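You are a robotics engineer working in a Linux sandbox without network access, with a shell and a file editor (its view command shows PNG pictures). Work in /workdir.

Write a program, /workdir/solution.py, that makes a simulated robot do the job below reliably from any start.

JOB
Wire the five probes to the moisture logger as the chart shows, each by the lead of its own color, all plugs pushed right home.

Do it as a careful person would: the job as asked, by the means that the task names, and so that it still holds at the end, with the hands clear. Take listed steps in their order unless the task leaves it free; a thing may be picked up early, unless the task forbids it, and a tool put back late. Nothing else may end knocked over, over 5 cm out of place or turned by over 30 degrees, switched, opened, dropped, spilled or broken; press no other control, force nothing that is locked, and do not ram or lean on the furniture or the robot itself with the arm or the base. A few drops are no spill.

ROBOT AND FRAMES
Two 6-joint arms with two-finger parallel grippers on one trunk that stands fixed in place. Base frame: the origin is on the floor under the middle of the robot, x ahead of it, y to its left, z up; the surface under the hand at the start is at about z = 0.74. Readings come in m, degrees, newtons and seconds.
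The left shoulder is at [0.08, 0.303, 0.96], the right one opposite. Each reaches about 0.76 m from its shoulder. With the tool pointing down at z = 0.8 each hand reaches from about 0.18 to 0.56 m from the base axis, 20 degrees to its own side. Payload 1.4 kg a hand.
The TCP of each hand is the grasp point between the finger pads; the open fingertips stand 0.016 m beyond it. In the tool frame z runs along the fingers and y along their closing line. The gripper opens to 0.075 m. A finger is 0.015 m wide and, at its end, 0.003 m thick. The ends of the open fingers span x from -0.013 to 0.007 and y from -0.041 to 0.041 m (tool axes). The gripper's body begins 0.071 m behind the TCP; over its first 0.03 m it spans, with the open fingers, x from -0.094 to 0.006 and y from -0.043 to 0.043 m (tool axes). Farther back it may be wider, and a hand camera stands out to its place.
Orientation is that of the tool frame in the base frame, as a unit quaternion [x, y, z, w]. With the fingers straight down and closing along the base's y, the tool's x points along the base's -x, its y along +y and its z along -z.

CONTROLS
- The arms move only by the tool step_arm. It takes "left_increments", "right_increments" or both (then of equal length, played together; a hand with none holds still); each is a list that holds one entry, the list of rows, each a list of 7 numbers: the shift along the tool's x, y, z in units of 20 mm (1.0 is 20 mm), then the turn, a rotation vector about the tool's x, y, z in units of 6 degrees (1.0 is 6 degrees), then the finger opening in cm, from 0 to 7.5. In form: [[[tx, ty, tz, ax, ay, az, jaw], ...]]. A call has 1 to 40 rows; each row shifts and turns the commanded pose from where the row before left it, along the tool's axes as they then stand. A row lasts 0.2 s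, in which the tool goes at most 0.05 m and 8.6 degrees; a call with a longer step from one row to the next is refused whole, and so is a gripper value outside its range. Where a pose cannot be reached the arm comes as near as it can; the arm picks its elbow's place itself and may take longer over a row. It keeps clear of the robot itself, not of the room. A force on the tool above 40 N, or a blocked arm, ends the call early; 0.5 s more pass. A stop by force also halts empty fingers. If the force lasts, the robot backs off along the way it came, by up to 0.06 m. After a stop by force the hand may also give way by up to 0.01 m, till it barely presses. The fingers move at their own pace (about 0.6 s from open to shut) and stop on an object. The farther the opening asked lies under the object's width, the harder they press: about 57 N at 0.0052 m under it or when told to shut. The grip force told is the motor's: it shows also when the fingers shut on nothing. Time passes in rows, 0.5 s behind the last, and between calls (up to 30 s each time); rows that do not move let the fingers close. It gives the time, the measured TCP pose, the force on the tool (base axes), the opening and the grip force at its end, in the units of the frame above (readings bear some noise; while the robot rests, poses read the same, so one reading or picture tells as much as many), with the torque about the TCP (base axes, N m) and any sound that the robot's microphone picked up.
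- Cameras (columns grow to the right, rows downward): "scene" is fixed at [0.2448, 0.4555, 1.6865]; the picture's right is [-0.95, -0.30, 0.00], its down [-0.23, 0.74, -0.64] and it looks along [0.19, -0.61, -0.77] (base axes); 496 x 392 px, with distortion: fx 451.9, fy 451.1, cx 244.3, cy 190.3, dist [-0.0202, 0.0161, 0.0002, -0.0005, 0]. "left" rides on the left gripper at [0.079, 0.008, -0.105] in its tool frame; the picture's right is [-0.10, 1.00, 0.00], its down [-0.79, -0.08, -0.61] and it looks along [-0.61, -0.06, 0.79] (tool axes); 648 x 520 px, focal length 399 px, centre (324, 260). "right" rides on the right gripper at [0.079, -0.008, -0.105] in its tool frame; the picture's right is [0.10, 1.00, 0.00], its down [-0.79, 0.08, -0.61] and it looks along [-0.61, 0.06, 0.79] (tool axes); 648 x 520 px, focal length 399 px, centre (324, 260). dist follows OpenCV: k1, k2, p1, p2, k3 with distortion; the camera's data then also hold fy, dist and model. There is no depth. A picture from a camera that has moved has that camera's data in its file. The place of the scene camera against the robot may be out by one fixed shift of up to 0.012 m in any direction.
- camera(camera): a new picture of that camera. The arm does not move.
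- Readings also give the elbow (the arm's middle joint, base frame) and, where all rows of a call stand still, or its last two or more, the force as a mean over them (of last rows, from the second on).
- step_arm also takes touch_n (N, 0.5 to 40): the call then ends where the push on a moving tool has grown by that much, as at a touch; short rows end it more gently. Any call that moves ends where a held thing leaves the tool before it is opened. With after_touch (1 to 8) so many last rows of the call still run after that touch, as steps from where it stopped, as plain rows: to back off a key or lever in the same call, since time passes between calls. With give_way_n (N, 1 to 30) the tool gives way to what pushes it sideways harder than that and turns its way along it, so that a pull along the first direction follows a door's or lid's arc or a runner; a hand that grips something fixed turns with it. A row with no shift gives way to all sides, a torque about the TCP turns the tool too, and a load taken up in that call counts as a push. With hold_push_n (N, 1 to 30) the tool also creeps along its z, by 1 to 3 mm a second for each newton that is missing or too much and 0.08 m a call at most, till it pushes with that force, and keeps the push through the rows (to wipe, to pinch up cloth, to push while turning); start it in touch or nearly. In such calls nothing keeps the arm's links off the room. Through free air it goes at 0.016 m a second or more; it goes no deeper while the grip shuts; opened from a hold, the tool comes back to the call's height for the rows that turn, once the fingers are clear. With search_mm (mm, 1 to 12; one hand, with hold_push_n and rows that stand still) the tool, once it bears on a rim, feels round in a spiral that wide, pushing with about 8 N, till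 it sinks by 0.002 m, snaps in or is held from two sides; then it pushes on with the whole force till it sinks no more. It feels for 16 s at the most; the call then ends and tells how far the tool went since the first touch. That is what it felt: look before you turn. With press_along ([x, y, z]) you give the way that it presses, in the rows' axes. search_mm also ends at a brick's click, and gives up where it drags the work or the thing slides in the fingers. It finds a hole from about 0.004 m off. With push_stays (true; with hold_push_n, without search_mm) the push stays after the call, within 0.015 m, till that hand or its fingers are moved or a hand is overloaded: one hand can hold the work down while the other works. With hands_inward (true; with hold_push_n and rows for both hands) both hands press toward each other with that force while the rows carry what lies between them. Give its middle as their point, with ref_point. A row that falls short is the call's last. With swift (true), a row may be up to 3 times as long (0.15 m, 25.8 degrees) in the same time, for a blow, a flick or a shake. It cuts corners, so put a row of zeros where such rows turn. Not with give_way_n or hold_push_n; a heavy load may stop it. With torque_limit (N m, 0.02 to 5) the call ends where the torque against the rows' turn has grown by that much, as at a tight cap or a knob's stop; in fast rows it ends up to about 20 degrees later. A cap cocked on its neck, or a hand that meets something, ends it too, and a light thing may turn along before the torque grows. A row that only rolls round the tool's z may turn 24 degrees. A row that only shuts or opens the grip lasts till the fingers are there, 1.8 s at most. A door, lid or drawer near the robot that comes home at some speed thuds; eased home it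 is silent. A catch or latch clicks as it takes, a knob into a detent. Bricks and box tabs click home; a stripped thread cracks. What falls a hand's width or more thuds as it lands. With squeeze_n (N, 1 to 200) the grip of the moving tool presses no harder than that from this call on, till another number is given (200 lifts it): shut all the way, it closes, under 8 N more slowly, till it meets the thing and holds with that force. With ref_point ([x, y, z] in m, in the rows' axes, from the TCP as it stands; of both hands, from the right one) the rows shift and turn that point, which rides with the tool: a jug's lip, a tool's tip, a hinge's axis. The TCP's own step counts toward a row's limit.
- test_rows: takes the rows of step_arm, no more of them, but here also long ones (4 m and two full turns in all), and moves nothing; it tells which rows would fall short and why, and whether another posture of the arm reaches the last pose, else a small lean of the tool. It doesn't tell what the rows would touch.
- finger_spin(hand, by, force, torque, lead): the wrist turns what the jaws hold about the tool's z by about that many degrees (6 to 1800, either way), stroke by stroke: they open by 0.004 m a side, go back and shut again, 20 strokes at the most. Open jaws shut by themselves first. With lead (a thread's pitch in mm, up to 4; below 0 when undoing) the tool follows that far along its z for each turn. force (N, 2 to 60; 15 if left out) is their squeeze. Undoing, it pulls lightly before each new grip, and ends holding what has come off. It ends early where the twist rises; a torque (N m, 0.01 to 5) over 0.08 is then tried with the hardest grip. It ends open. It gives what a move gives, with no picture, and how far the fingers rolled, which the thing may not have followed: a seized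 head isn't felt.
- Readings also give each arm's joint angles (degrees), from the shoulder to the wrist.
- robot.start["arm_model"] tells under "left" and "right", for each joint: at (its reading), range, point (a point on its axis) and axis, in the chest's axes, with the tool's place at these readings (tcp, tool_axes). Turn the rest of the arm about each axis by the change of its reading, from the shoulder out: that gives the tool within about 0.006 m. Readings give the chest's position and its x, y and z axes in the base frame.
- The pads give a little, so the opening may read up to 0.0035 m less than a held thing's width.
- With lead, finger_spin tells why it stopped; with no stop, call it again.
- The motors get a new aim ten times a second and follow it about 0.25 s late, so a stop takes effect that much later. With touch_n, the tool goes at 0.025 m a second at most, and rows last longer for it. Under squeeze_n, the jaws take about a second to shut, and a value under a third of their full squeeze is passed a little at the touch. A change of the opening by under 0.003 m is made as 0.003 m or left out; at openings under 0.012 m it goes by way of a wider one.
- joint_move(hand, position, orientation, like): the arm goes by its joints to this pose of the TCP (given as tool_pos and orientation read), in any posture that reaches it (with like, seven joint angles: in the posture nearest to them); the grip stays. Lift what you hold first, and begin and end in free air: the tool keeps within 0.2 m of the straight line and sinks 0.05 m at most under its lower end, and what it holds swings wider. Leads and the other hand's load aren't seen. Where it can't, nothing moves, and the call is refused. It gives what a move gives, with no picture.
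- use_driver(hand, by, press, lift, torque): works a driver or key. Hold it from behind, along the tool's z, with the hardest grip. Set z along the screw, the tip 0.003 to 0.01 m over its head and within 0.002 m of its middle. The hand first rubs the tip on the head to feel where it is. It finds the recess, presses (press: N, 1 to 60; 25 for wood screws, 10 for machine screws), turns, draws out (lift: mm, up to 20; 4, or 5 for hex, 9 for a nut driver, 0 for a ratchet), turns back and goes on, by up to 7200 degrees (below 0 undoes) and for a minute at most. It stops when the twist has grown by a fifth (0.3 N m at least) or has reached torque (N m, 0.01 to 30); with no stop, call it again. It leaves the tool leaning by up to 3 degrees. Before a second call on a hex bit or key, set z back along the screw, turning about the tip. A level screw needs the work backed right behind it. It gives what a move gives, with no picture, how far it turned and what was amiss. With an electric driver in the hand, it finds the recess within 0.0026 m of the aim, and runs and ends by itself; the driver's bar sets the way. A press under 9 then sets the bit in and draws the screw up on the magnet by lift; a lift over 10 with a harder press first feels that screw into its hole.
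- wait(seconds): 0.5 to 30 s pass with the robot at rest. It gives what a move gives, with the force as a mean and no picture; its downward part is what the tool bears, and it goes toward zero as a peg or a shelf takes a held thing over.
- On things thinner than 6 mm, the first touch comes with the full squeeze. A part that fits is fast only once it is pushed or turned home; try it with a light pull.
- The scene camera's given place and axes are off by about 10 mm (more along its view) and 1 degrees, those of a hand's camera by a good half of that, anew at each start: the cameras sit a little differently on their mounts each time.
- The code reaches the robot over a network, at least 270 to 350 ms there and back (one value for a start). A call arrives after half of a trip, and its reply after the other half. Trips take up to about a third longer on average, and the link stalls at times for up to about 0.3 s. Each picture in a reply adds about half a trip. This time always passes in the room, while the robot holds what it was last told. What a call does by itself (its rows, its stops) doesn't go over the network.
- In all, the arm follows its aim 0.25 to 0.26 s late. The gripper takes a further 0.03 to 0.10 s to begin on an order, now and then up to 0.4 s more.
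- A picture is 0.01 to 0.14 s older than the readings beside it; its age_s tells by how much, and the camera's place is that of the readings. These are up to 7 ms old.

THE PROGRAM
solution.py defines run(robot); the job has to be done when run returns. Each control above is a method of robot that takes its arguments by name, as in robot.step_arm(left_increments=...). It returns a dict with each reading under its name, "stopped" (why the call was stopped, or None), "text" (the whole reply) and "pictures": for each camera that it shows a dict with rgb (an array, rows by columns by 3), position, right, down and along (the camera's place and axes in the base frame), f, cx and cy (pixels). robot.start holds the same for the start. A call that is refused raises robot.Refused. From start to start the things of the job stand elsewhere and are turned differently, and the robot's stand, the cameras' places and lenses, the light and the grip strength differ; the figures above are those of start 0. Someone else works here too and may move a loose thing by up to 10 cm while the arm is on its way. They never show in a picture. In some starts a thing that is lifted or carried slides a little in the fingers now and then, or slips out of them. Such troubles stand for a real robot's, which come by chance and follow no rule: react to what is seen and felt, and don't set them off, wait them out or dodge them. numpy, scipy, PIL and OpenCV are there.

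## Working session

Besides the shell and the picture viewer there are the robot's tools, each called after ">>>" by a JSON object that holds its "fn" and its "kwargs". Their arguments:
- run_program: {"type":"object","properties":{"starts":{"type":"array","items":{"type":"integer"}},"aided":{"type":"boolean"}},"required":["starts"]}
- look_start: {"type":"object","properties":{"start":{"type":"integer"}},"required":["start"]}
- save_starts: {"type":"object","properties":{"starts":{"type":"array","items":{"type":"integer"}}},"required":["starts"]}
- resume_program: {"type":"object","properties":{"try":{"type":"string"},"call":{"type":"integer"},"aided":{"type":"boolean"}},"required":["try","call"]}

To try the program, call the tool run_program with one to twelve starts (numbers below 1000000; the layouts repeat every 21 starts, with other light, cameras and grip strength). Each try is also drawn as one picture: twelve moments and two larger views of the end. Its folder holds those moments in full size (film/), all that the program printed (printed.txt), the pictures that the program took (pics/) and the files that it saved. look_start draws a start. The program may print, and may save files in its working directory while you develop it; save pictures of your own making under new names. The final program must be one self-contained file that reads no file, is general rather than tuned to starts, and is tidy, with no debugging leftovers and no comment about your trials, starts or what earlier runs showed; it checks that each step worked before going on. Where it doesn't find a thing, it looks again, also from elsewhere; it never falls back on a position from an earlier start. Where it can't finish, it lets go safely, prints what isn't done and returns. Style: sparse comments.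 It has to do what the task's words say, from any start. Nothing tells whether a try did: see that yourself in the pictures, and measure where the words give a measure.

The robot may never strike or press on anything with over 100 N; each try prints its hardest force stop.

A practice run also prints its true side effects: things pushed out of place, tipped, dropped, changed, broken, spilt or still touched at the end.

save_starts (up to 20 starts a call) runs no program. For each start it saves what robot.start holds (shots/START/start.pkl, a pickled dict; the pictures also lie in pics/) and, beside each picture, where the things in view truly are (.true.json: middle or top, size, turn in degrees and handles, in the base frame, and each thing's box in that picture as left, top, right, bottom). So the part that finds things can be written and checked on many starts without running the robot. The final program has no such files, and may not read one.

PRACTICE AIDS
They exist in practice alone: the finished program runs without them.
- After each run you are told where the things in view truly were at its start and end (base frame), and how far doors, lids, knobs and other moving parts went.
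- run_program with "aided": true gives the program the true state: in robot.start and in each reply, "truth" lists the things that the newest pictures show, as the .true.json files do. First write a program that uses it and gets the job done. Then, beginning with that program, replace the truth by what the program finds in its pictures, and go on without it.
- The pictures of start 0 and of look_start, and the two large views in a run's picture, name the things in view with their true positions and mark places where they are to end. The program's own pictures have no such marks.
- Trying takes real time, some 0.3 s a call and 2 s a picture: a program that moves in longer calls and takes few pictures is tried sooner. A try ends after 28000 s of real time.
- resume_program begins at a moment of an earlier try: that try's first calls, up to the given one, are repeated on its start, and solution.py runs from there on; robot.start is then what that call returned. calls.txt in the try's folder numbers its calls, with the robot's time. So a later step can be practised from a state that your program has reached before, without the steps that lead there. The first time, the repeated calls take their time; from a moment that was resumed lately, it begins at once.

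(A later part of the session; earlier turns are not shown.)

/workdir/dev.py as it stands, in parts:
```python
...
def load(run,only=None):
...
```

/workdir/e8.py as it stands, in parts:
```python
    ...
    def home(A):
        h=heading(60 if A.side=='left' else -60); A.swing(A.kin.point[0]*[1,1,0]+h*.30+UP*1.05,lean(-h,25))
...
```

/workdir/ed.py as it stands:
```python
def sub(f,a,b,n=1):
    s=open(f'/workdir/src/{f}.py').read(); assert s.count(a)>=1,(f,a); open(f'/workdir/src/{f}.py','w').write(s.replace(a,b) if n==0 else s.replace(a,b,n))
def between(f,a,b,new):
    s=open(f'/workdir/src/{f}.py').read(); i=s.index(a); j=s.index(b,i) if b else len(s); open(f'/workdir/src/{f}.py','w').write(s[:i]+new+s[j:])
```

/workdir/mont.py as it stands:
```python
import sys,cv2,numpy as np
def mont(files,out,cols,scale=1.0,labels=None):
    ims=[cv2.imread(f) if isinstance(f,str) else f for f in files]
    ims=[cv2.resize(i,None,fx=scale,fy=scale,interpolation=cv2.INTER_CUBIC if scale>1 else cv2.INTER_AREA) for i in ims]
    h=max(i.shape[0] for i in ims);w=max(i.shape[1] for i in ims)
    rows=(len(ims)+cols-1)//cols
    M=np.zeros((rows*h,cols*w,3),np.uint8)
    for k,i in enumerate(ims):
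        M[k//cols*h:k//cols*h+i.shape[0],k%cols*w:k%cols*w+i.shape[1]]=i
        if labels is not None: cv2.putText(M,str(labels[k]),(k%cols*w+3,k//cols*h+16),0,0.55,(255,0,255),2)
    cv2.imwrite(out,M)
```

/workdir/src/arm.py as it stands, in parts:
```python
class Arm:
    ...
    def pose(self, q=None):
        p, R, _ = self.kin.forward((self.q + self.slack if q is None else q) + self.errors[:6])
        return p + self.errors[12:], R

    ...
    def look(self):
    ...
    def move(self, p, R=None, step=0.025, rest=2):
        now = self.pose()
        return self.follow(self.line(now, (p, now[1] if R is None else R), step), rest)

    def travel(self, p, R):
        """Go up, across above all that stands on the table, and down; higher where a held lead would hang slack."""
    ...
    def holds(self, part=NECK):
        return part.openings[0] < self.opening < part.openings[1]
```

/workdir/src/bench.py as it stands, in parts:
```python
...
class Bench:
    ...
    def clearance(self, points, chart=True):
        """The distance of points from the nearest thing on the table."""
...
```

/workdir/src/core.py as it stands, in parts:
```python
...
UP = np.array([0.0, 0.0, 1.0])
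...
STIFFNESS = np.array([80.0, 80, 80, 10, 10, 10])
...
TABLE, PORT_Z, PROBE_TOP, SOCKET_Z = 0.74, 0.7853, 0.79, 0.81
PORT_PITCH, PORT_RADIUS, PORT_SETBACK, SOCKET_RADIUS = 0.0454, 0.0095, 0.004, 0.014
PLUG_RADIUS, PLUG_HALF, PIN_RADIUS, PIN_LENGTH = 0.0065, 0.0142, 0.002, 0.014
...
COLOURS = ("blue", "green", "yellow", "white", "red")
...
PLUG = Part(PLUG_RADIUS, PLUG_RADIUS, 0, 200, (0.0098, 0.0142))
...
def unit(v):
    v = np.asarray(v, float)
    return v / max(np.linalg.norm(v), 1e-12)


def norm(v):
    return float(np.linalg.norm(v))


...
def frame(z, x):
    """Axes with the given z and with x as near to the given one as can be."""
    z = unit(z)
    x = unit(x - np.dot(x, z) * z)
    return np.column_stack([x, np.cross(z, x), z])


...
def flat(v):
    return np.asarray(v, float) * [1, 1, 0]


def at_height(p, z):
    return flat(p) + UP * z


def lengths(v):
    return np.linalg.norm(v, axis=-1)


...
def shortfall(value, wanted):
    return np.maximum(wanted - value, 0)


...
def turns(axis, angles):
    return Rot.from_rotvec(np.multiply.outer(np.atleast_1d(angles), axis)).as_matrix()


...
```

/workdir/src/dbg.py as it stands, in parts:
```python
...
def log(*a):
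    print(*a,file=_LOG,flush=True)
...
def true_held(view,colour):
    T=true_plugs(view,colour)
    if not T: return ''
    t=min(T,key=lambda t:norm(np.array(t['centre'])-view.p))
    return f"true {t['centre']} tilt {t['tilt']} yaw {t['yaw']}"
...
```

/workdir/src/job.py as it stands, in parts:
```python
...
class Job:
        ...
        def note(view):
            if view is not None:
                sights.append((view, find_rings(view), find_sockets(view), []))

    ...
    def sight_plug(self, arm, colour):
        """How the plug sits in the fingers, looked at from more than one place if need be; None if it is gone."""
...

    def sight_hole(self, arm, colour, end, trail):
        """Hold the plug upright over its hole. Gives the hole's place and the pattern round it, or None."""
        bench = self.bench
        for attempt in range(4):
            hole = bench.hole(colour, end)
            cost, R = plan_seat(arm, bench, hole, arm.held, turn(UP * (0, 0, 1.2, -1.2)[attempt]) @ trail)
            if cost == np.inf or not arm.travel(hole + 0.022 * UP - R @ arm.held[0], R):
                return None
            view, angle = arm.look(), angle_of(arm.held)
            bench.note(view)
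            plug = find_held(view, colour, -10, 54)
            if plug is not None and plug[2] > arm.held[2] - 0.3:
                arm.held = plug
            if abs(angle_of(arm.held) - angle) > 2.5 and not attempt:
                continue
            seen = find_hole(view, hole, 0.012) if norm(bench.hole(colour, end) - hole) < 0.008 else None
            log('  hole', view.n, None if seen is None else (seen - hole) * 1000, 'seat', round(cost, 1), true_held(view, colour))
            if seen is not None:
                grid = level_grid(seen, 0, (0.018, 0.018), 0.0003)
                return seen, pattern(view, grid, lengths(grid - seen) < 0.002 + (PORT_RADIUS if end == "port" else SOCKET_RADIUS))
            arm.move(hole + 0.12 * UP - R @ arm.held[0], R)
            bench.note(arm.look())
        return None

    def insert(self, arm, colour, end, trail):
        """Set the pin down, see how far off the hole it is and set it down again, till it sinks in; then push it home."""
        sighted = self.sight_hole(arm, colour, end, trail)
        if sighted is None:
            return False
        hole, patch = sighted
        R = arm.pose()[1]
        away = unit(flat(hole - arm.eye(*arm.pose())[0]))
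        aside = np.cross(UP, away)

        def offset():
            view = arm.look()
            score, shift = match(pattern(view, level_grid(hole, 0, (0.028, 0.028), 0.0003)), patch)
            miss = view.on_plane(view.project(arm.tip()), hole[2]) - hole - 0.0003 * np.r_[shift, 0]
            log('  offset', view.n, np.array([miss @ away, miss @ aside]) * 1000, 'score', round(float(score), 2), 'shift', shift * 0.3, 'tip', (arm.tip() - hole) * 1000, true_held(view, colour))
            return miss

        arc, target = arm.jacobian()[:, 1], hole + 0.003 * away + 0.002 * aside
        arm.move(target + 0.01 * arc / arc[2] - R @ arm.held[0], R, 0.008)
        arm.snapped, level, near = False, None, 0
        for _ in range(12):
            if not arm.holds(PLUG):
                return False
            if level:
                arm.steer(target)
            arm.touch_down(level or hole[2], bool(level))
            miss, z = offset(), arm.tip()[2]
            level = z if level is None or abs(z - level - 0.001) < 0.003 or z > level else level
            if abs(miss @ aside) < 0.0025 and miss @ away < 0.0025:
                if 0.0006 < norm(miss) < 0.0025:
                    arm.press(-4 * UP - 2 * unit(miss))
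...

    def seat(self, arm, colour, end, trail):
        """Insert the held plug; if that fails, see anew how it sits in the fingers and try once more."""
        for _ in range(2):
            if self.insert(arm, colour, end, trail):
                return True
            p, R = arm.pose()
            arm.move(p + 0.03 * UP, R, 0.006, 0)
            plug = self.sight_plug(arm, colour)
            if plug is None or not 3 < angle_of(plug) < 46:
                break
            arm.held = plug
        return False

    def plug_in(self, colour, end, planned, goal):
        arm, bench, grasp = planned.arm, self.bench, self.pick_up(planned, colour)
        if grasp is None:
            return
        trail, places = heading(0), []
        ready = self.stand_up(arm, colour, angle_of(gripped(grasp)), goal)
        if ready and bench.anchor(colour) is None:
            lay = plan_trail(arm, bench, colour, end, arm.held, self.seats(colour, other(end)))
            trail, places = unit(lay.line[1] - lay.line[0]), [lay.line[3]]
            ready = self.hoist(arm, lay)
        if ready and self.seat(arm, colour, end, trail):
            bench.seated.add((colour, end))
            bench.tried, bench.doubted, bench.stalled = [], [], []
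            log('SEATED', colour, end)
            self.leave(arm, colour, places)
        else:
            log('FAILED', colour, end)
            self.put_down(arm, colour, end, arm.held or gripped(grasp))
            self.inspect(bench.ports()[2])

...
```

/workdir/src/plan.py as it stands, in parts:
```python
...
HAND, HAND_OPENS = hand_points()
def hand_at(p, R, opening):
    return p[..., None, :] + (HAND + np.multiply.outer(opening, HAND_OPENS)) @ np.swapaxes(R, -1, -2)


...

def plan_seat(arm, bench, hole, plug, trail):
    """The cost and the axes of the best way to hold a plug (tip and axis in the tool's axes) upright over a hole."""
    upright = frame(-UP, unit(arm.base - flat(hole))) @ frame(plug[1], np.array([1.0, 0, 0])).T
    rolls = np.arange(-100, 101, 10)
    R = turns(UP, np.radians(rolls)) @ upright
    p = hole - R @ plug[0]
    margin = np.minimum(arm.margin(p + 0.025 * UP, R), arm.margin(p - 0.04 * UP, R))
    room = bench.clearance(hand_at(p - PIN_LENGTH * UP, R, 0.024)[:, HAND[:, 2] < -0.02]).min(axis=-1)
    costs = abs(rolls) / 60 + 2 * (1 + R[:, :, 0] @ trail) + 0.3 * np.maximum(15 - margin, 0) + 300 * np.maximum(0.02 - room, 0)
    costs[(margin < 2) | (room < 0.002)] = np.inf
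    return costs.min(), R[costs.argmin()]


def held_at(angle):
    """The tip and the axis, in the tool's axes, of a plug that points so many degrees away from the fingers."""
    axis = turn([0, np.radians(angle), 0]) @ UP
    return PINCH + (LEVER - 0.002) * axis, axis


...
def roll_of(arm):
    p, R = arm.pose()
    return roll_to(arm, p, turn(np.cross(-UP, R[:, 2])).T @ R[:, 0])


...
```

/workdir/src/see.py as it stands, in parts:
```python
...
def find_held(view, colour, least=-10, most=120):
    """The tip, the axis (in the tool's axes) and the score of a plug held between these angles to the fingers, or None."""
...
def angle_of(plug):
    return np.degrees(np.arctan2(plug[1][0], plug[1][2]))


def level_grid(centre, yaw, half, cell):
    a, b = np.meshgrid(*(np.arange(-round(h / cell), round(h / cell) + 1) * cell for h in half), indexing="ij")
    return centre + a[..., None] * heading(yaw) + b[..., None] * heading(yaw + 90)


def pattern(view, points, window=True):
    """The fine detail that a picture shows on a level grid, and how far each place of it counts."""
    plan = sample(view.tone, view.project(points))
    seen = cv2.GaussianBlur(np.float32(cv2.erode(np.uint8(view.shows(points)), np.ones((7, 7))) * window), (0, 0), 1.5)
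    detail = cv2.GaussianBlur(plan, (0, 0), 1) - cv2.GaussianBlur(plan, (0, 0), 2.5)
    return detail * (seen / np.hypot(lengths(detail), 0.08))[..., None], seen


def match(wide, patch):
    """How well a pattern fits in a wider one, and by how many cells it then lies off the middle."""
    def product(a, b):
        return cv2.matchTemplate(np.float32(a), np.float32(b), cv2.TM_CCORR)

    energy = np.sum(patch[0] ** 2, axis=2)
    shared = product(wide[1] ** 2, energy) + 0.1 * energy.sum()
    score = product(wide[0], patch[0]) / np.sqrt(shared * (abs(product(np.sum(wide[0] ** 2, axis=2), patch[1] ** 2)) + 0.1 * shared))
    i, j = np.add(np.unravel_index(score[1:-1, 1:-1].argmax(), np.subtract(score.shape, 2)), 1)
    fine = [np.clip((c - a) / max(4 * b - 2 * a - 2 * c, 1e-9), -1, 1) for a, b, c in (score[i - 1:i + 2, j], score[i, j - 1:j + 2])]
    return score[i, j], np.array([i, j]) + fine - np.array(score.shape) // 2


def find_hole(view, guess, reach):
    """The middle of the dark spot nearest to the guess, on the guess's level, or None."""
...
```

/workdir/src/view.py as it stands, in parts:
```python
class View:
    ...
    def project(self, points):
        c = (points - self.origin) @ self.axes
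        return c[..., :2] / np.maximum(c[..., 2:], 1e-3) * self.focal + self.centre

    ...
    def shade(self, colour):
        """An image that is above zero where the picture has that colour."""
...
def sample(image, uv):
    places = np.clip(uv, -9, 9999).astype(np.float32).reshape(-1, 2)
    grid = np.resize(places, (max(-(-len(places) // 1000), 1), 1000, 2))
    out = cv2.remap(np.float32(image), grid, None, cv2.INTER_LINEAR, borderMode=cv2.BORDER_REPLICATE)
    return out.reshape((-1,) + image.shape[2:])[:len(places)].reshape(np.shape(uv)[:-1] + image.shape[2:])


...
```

```bash
cd /workdir && cp -r src old/src_043 && python3 - <<'EOF'
from ed import *
between('plan','def plan_seat(','def held_at(','''def plan_seat(arm, bench, hole, plug, trail, used=()):
    """The cost and the axes of the best way to hold a plug (tip and axis in the tool's axes) upright over a hole.

    The camera should look along the trail, past the seated plugs, and not from a side that it has used in vain.
    """
    outward = unit(flat(hole) - arm.base)
    rolls = np.arange(-100, 101, 10)
    R = turns(UP, np.radians(rolls)) @ frame(-UP, -outward) @ frame(plug[1], np.array([1.0, 0, 0])).T
    p, sides = hole - R @ plug[0], -outward @ turns(UP, -np.radians(rolls))
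    margin = np.minimum(arm.margin(p + 0.025 * UP, R), arm.margin(p - 0.04 * UP, R))
    room = bench.clearance(hand_at(p - PIN_LENGTH * UP, R, 0.024)[:, HAND[:, 2] < -0.02]).min(axis=-1)
    costs = abs(rolls) / 60 + 2 * (1 + sides @ trail) + 0.3 * shortfall(margin, 15) + 300 * shortfall(room, 0.02)
    for offset in (flat(bench.hole(*key) - hole) for key in bench.seated):
        costs += 150 * shortfall(abs(np.cross(sides, offset) @ UP), 0.028) * (abs(sides @ offset - 0.06) < 0.05)
    costs += sum(8 * (sides @ unit(flat(side)) > 0.88) for side in used)
    # The joints give under the push, and the robot stops an arm that has given by about 0.38 rad.
    lever = R @ (plug[0] - arm.kin.wrist)
    pitch = 1.6 * norm(flat(hole) - arm.base) / STIFFNESS[1] + (lever + abs(arm.kin.links[2]) * R[:, :, 2]) @ outward / STIFFNESS[3]
    costs += 0.6 * shortfall(0.38 / np.hypot(pitch, lever @ np.cross(UP, outward) / STIFFNESS[4]), 27)
    costs[(margin < 2) | (room < 0.002)] = np.inf
    return costs.min(), R[costs.argmin()]


''')
sub('see','''def match(wide, patch):''','''def hole_pattern(view, hole, half, radius=np.inf):
    """The pattern round a hole, without the coloured cords that hang over a port."""
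    grid = level_grid(hole, 0, (half, half), 0.0003)
    window = lengths(grid - hole) < radius
    if hole[2] < PROBE_TOP:
        coloured = np.max([view.shade(colour) for colour in COLOURS if colour != "white"], axis=0) > 0.15
        window &= cv2.dilate(sample(coloured, view.project(grid)), np.ones((15, 15))) < 0.5
    return pattern(view, grid, window)


def match(wide, patch):''')
between('job','    def sight_hole(','        R = arm.pose()[1]\n        away','''    def sight_hole(self, arm, colour, end, trail, used):
        """Hold the plug upright over its hole. Gives the hole's place and the pattern round it, or None."""
        bench = self.bench
        for attempt in range(3):
            hole = bench.hole(colour, end)
            cost, R = plan_seat(arm, bench, hole, arm.held, trail, used)
            if cost == np.inf or not arm.travel(hole + 0.026 * UP - R @ arm.held[0], R):
                break
            view, angle = arm.look(), angle_of(arm.held)
            bench.note(view)
            plug = find_held(view, colour, -10, 54)
            if plug is not None and plug[2] > arm.held[2] - 0.3:
                arm.held = plug
            if abs(angle_of(arm.held) - angle) > 2.5 and not attempt:
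                continue
            seen = find_hole(view, hole, 0.012) if norm(bench.hole(colour, end) - hole) < 0.008 else None
            log('  hole', view.n, None if seen is None else (seen - hole) * 1000, 'seat', round(cost, 1), 'roll', np.degrees(roll_of(arm)).round(), true_held(view, colour))
            if seen is not None:
                return seen, hole_pattern(view, seen, 0.018, 0.002 + (PORT_RADIUS if end == "port" else SOCKET_RADIUS))
            arm.move(hole + 0.12 * UP - R @ arm.held[0], R)
            bench.note(arm.look())
            if norm(bench.hole(colour, end) - hole) < 0.004:
                break
        return None

    def insert(self, arm, colour, hole, patch):
        """Set the pin down, see how far off the hole it is and set it down again, till it sinks in; then push it home."""
''')
sub('job','match(pattern(view, level_grid(hole, 0, (0.028, 0.028), 0.0003)), patch)','match(hole_pattern(view, hole, 0.028), patch)')
sub('job','''        for _ in range(12):
            if not arm.holds(PLUG):
                return False''','''        for _ in range(7):
            if not arm.holds(PLUG):
                return False''')
between('job','    def seat(self','    def plug_in(','''    def seat(self, arm, colour, end, trail):
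        """Insert the held plug; if that fails, see anew how it sits in the fingers and try from another side."""
        used = []
        while len(used) < 4 and arm.holds(PLUG):
            sighted = self.sight_hole(arm, colour, end, trail, used)
            used.append(arm.pose()[1][:, 0])
            if sighted is None:
                continue
            if self.insert(arm, colour, *sighted):
                return True
            p, R = arm.pose()
            arm.move(p + 0.03 * UP, R, 0.006, 0)
            plug = self.sight_plug(arm, colour)
            if plug is None or not 3 < angle_of(plug) < 46:
                break
            arm.held = plug
        return False

''')
EOF
cat > t57.py <<'EOF'
from dev import *
import re
def nums(s): return [float(x) for x in re.findall(r'-?\d+\.?\d*(?:e-?\d+)?',s)]
for d in sorted(glob.glob('runs/026*')+glob.glob('runs/034*')):
    eps=[]
    for l in open(d+'/log.txt'):
        t=l.strip()
        if t.startswith('plan '): c,end=t.split()[1:3]
        if t.startswith('hole ') and 'None' not in t: eps.append([c,end,int(t.split()[1]),[]])
        if t.startswith('offset'): eps[-1][3].append(int(t.split()[1]))
    eps=[e for e in eps if e[1]=='port' and e[3]]
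    job,V=load(d[5:],{n for e in eps for n in [e[2]]+e[3][:4]}); V={v.n:v for v in V}
    for c,end,n,ns in eps:
        v=V[n]; guess=at_height(v.p+v.R@v.held[0],PORT_Z); h=find_hole(v,guess,0.02)
        if h is None: continue
        g=level_grid(h,0,(0.018,0.018),0.0003); A=pattern(v,g,lengths(g-h)<0.0115); B=hole_pattern(v,h,0.018,0.0115)
        out=[]
        for m in ns[:4]:
            a=match(pattern(V[m],level_grid(h,0,(0.028,0.028),0.0003)),A); b=match(hole_pattern(V[m],h,0.028),B)
            out.append('%.2f/%.2f d%.1f'%(a[0],b[0],0.3*norm(a[1]-b[1]))+(str(a[1]*.3)+str(b[1]*.3) if norm(a[1]-b[1])>2 else ''))
        print(d[5:],c,n,'kept %.2f'%(B[1].sum()/A[1].sum()),*out)
EOF
python3 t57.py
```

```text
026_start0 yellow 98 kept 1.00 0.92/0.92 d0.0 0.91/0.91 d0.0 0.86/0.85 d0.0
026_start0 blue 221 kept 1.00 0.92/0.92 d0.0 0.93/0.93 d0.0 0.83/0.83 d0.0
026_start0 white 440 kept 0.84 0.40/0.49 d0.1 0.44/0.61 d0.2 0.44/0.59 d0.2 0.35/0.56 d9.9[-2.1 -8.3][-0.7  1.5]
026_start0 green 593 kept 0.81 0.52/0.89 d0.2 0.54/0.86 d0.1 0.55/0.86 d0.1 0.58/0.87 d0.2
026_start0 green 704 kept 0.82 0.54/0.86 d0.1 0.50/0.83 d0.2
026_start0 red 839 kept 1.00 0.44/0.44 d0.0 0.43/0.43 d0.0 0.42/0.42 d0.0 0.55/0.55 d0.0
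026_start1 blue 88 kept 1.00 0.91/0.91 d0.0 0.92/0.92 d0.0 0.88/0.87 d0.0
026_start1 yellow 282 kept 1.00 0.91/0.91 d0.0 0.93/0.93 d0.0 0.82/0.82 d0.0
026_start1 white 427 kept 1.00 0.93/0.93 d0.0 0.93/0.93 d0.0 0.93/0.93 d0.0 0.92/0.92 d0.0
026_start1 red 605 kept 1.00 0.46/0.46 d0.0 0.35/0.35 d0.0 0.55/0.55 d0.0
026_start1 green 743 kept 0.94 0.83/0.92 d0.1 0.78/0.86 d0.1 0.56/0.72 d0.2
026_start10 blue 97 kept 1.00 0.91/0.91 d0.0 0.90/0.90 d0.0 0.88/0.88 d0.0
026_start10 yellow 277 kept 1.00 0.91/0.91 d0.0 0.91/0.91 d0.0 0.89/0.89 d0.0
026_start10 white 417 kept 1.00 0.36/0.37 d0.0 0.46/0.45 d0.0 0.45/0.45 d0.0
026_start10 green 598 kept 1.00 0.93/0.93 d0.0 0.90/0.90 d0.0 0.87/0.87 d0.0
026_start10 red 986 kept 1.00 0.47/0.47 d0.0 0.42/0.42 d0.0 0.42/0.42 d0.0 0.48/0.48 d0.0
026_start12 blue 98 kept 1.00 0.89/0.89 d0.0 0.84/0.84 d0.0
026_start12 yellow 472 kept 1.00 0.90/0.90 d0.0 0.89/0.88 d0.0 0.82/0.82 d0.0
026_start15 blue 91 kept 1.00 0.90/0.90 d0.0 0.83/0.84 d0.0
026_start15 yellow 344 kept 1.00 0.87/0.87 d0.0 0.34/0.34 d0.0 0.84/0.84 d0.0 0.87/0.87 d0.0
026_start15 green 534 kept 1.00 0.88/0.88 d0.0 0.89/0.89 d0.0 0.73/0.73 d0.0
026_start15 white 761 kept 1.00 0.89/0.89 d0.0 0.81/0.81 d0.0
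026_start15 red 1270 kept 1.00 0.89/0.89 d0.0 0.90/0.90 d0.0 0.73/0.74 d0.0
026_start3 blue 90 kept 1.00 0.91/0.91 d0.0 0.91/0.91 d0.0 0.88/0.88 d0.0
026_start3 yellow 290 kept 1.00 0.92/0.92 d0.0 0.91/0.91 d0.0 0.88/0.88 d0.0
026_start3 green 438 kept 1.00 0.32/0.32 d0.0 0.41/0.41 d0.0 0.45/0.44 d0.0
026_start3 red 625 kept 1.00 0.93/0.93 d0.0 0.91/0.91 d0.0 0.89/0.89 d0.0
026_start3 white 775 kept 1.00 0.91/0.91 d0.0 0.91/0.91 d0.0 0.87/0.87 d0.0
034_start44 blue 88 kept 1.00 0.87/0.87 d0.0 0.85/0.85 d0.1 0.79/0.78 d0.0
034_start44 yellow 244 kept 1.00 0.85/0.85 d0.0 0.87/0.87 d0.0 0.76/0.76 d0.0
034_start44 green 333 kept 0.95 0.43/0.43 d0.0 0.46/0.43 d0.1 0.44/0.44 d0.0 0.43/0.41 d0.1
034_start44 green 454 kept 1.00 0.91/0.91 d0.0 0.91/0.91 d0.0 0.86/0.86 d0.0
034_start44 red 569 kept 1.00 0.82/0.82 d0.0 0.85/0.85 d0.0 0.84/0.84 d0.0 0.78/0.78 d0.0
034_start44 white 802 kept 1.00 0.91/0.91 d0.0 0.91/0.91 d0.0 0.88/0.88 d0.0 0.87/0.87 d0.0
034_start47 blue 87 kept 1.00 0.89/0.89 d0.0 0.89/0.89 d0.0 0.84/0.84 d0.0
034_start47 yellow 439 kept 1.00 0.71/0.71 d0.0 0.67/0.67 d0.0
034_start47 yellow 540 kept 1.00 0.90/0.90 d0.0 0.90/0.90 d0.0 0.85/0.85 d0.0
034_start47 red 662 kept 1.00 0.91/0.91 d0.0 0.90/0.90 d0.0 0.85/0.85 d0.0
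034_start47 green 838 kept 0.43 0.48/0.92 d11.8[-7.8  9.6][-0.6  0.3] 0.41/0.89 d11.0[-7.5  9.8][-0.9  1.1] 0.33/0.92 d0.3 0.66/0.90 d13.2[-8.9  9.4][ 0.  -0.3]
034_start47 green 937 kept 0.29 0.37/0.91 d11.3[-8.2  9.3][-0.9  0.6] 0.36/0.91 d11.5[-8.1  9.3][-0.6  0.5] 0.34/0.88 d0.4 0.60/0.90 d12.9[-9.7  8.4][-0.  -0.2]
034_start47 white 1182 kept 1.00 0.88/0.88 d0.0 0.89/0.89 d0.0 0.81/0.81 d0.0
034_start54 blue 85 kept 1.00 0.90/0.90 d0.0 0.88/0.88 d0.0 0.82/0.83 d0.0
034_start54 yellow 213 kept 1.00 0.88/0.88 d0.0 0.88/0.88 d0.0
034_start54 white 327 kept 1.00 0.89/0.89 d0.0 0.87/0.87 d0.0 0.87/0.87 d0.0
034_start54 red 450 kept 1.00 0.90/0.90 d0.0 0.88/0.88 d0.0 0.87/0.87 d0.0 0.72/0.72 d0.0
034_start54 green 588 kept 0.93 0.67/0.88 d0.0 0.56/0.84 d0.0 0.49/0.81 d0.3
```

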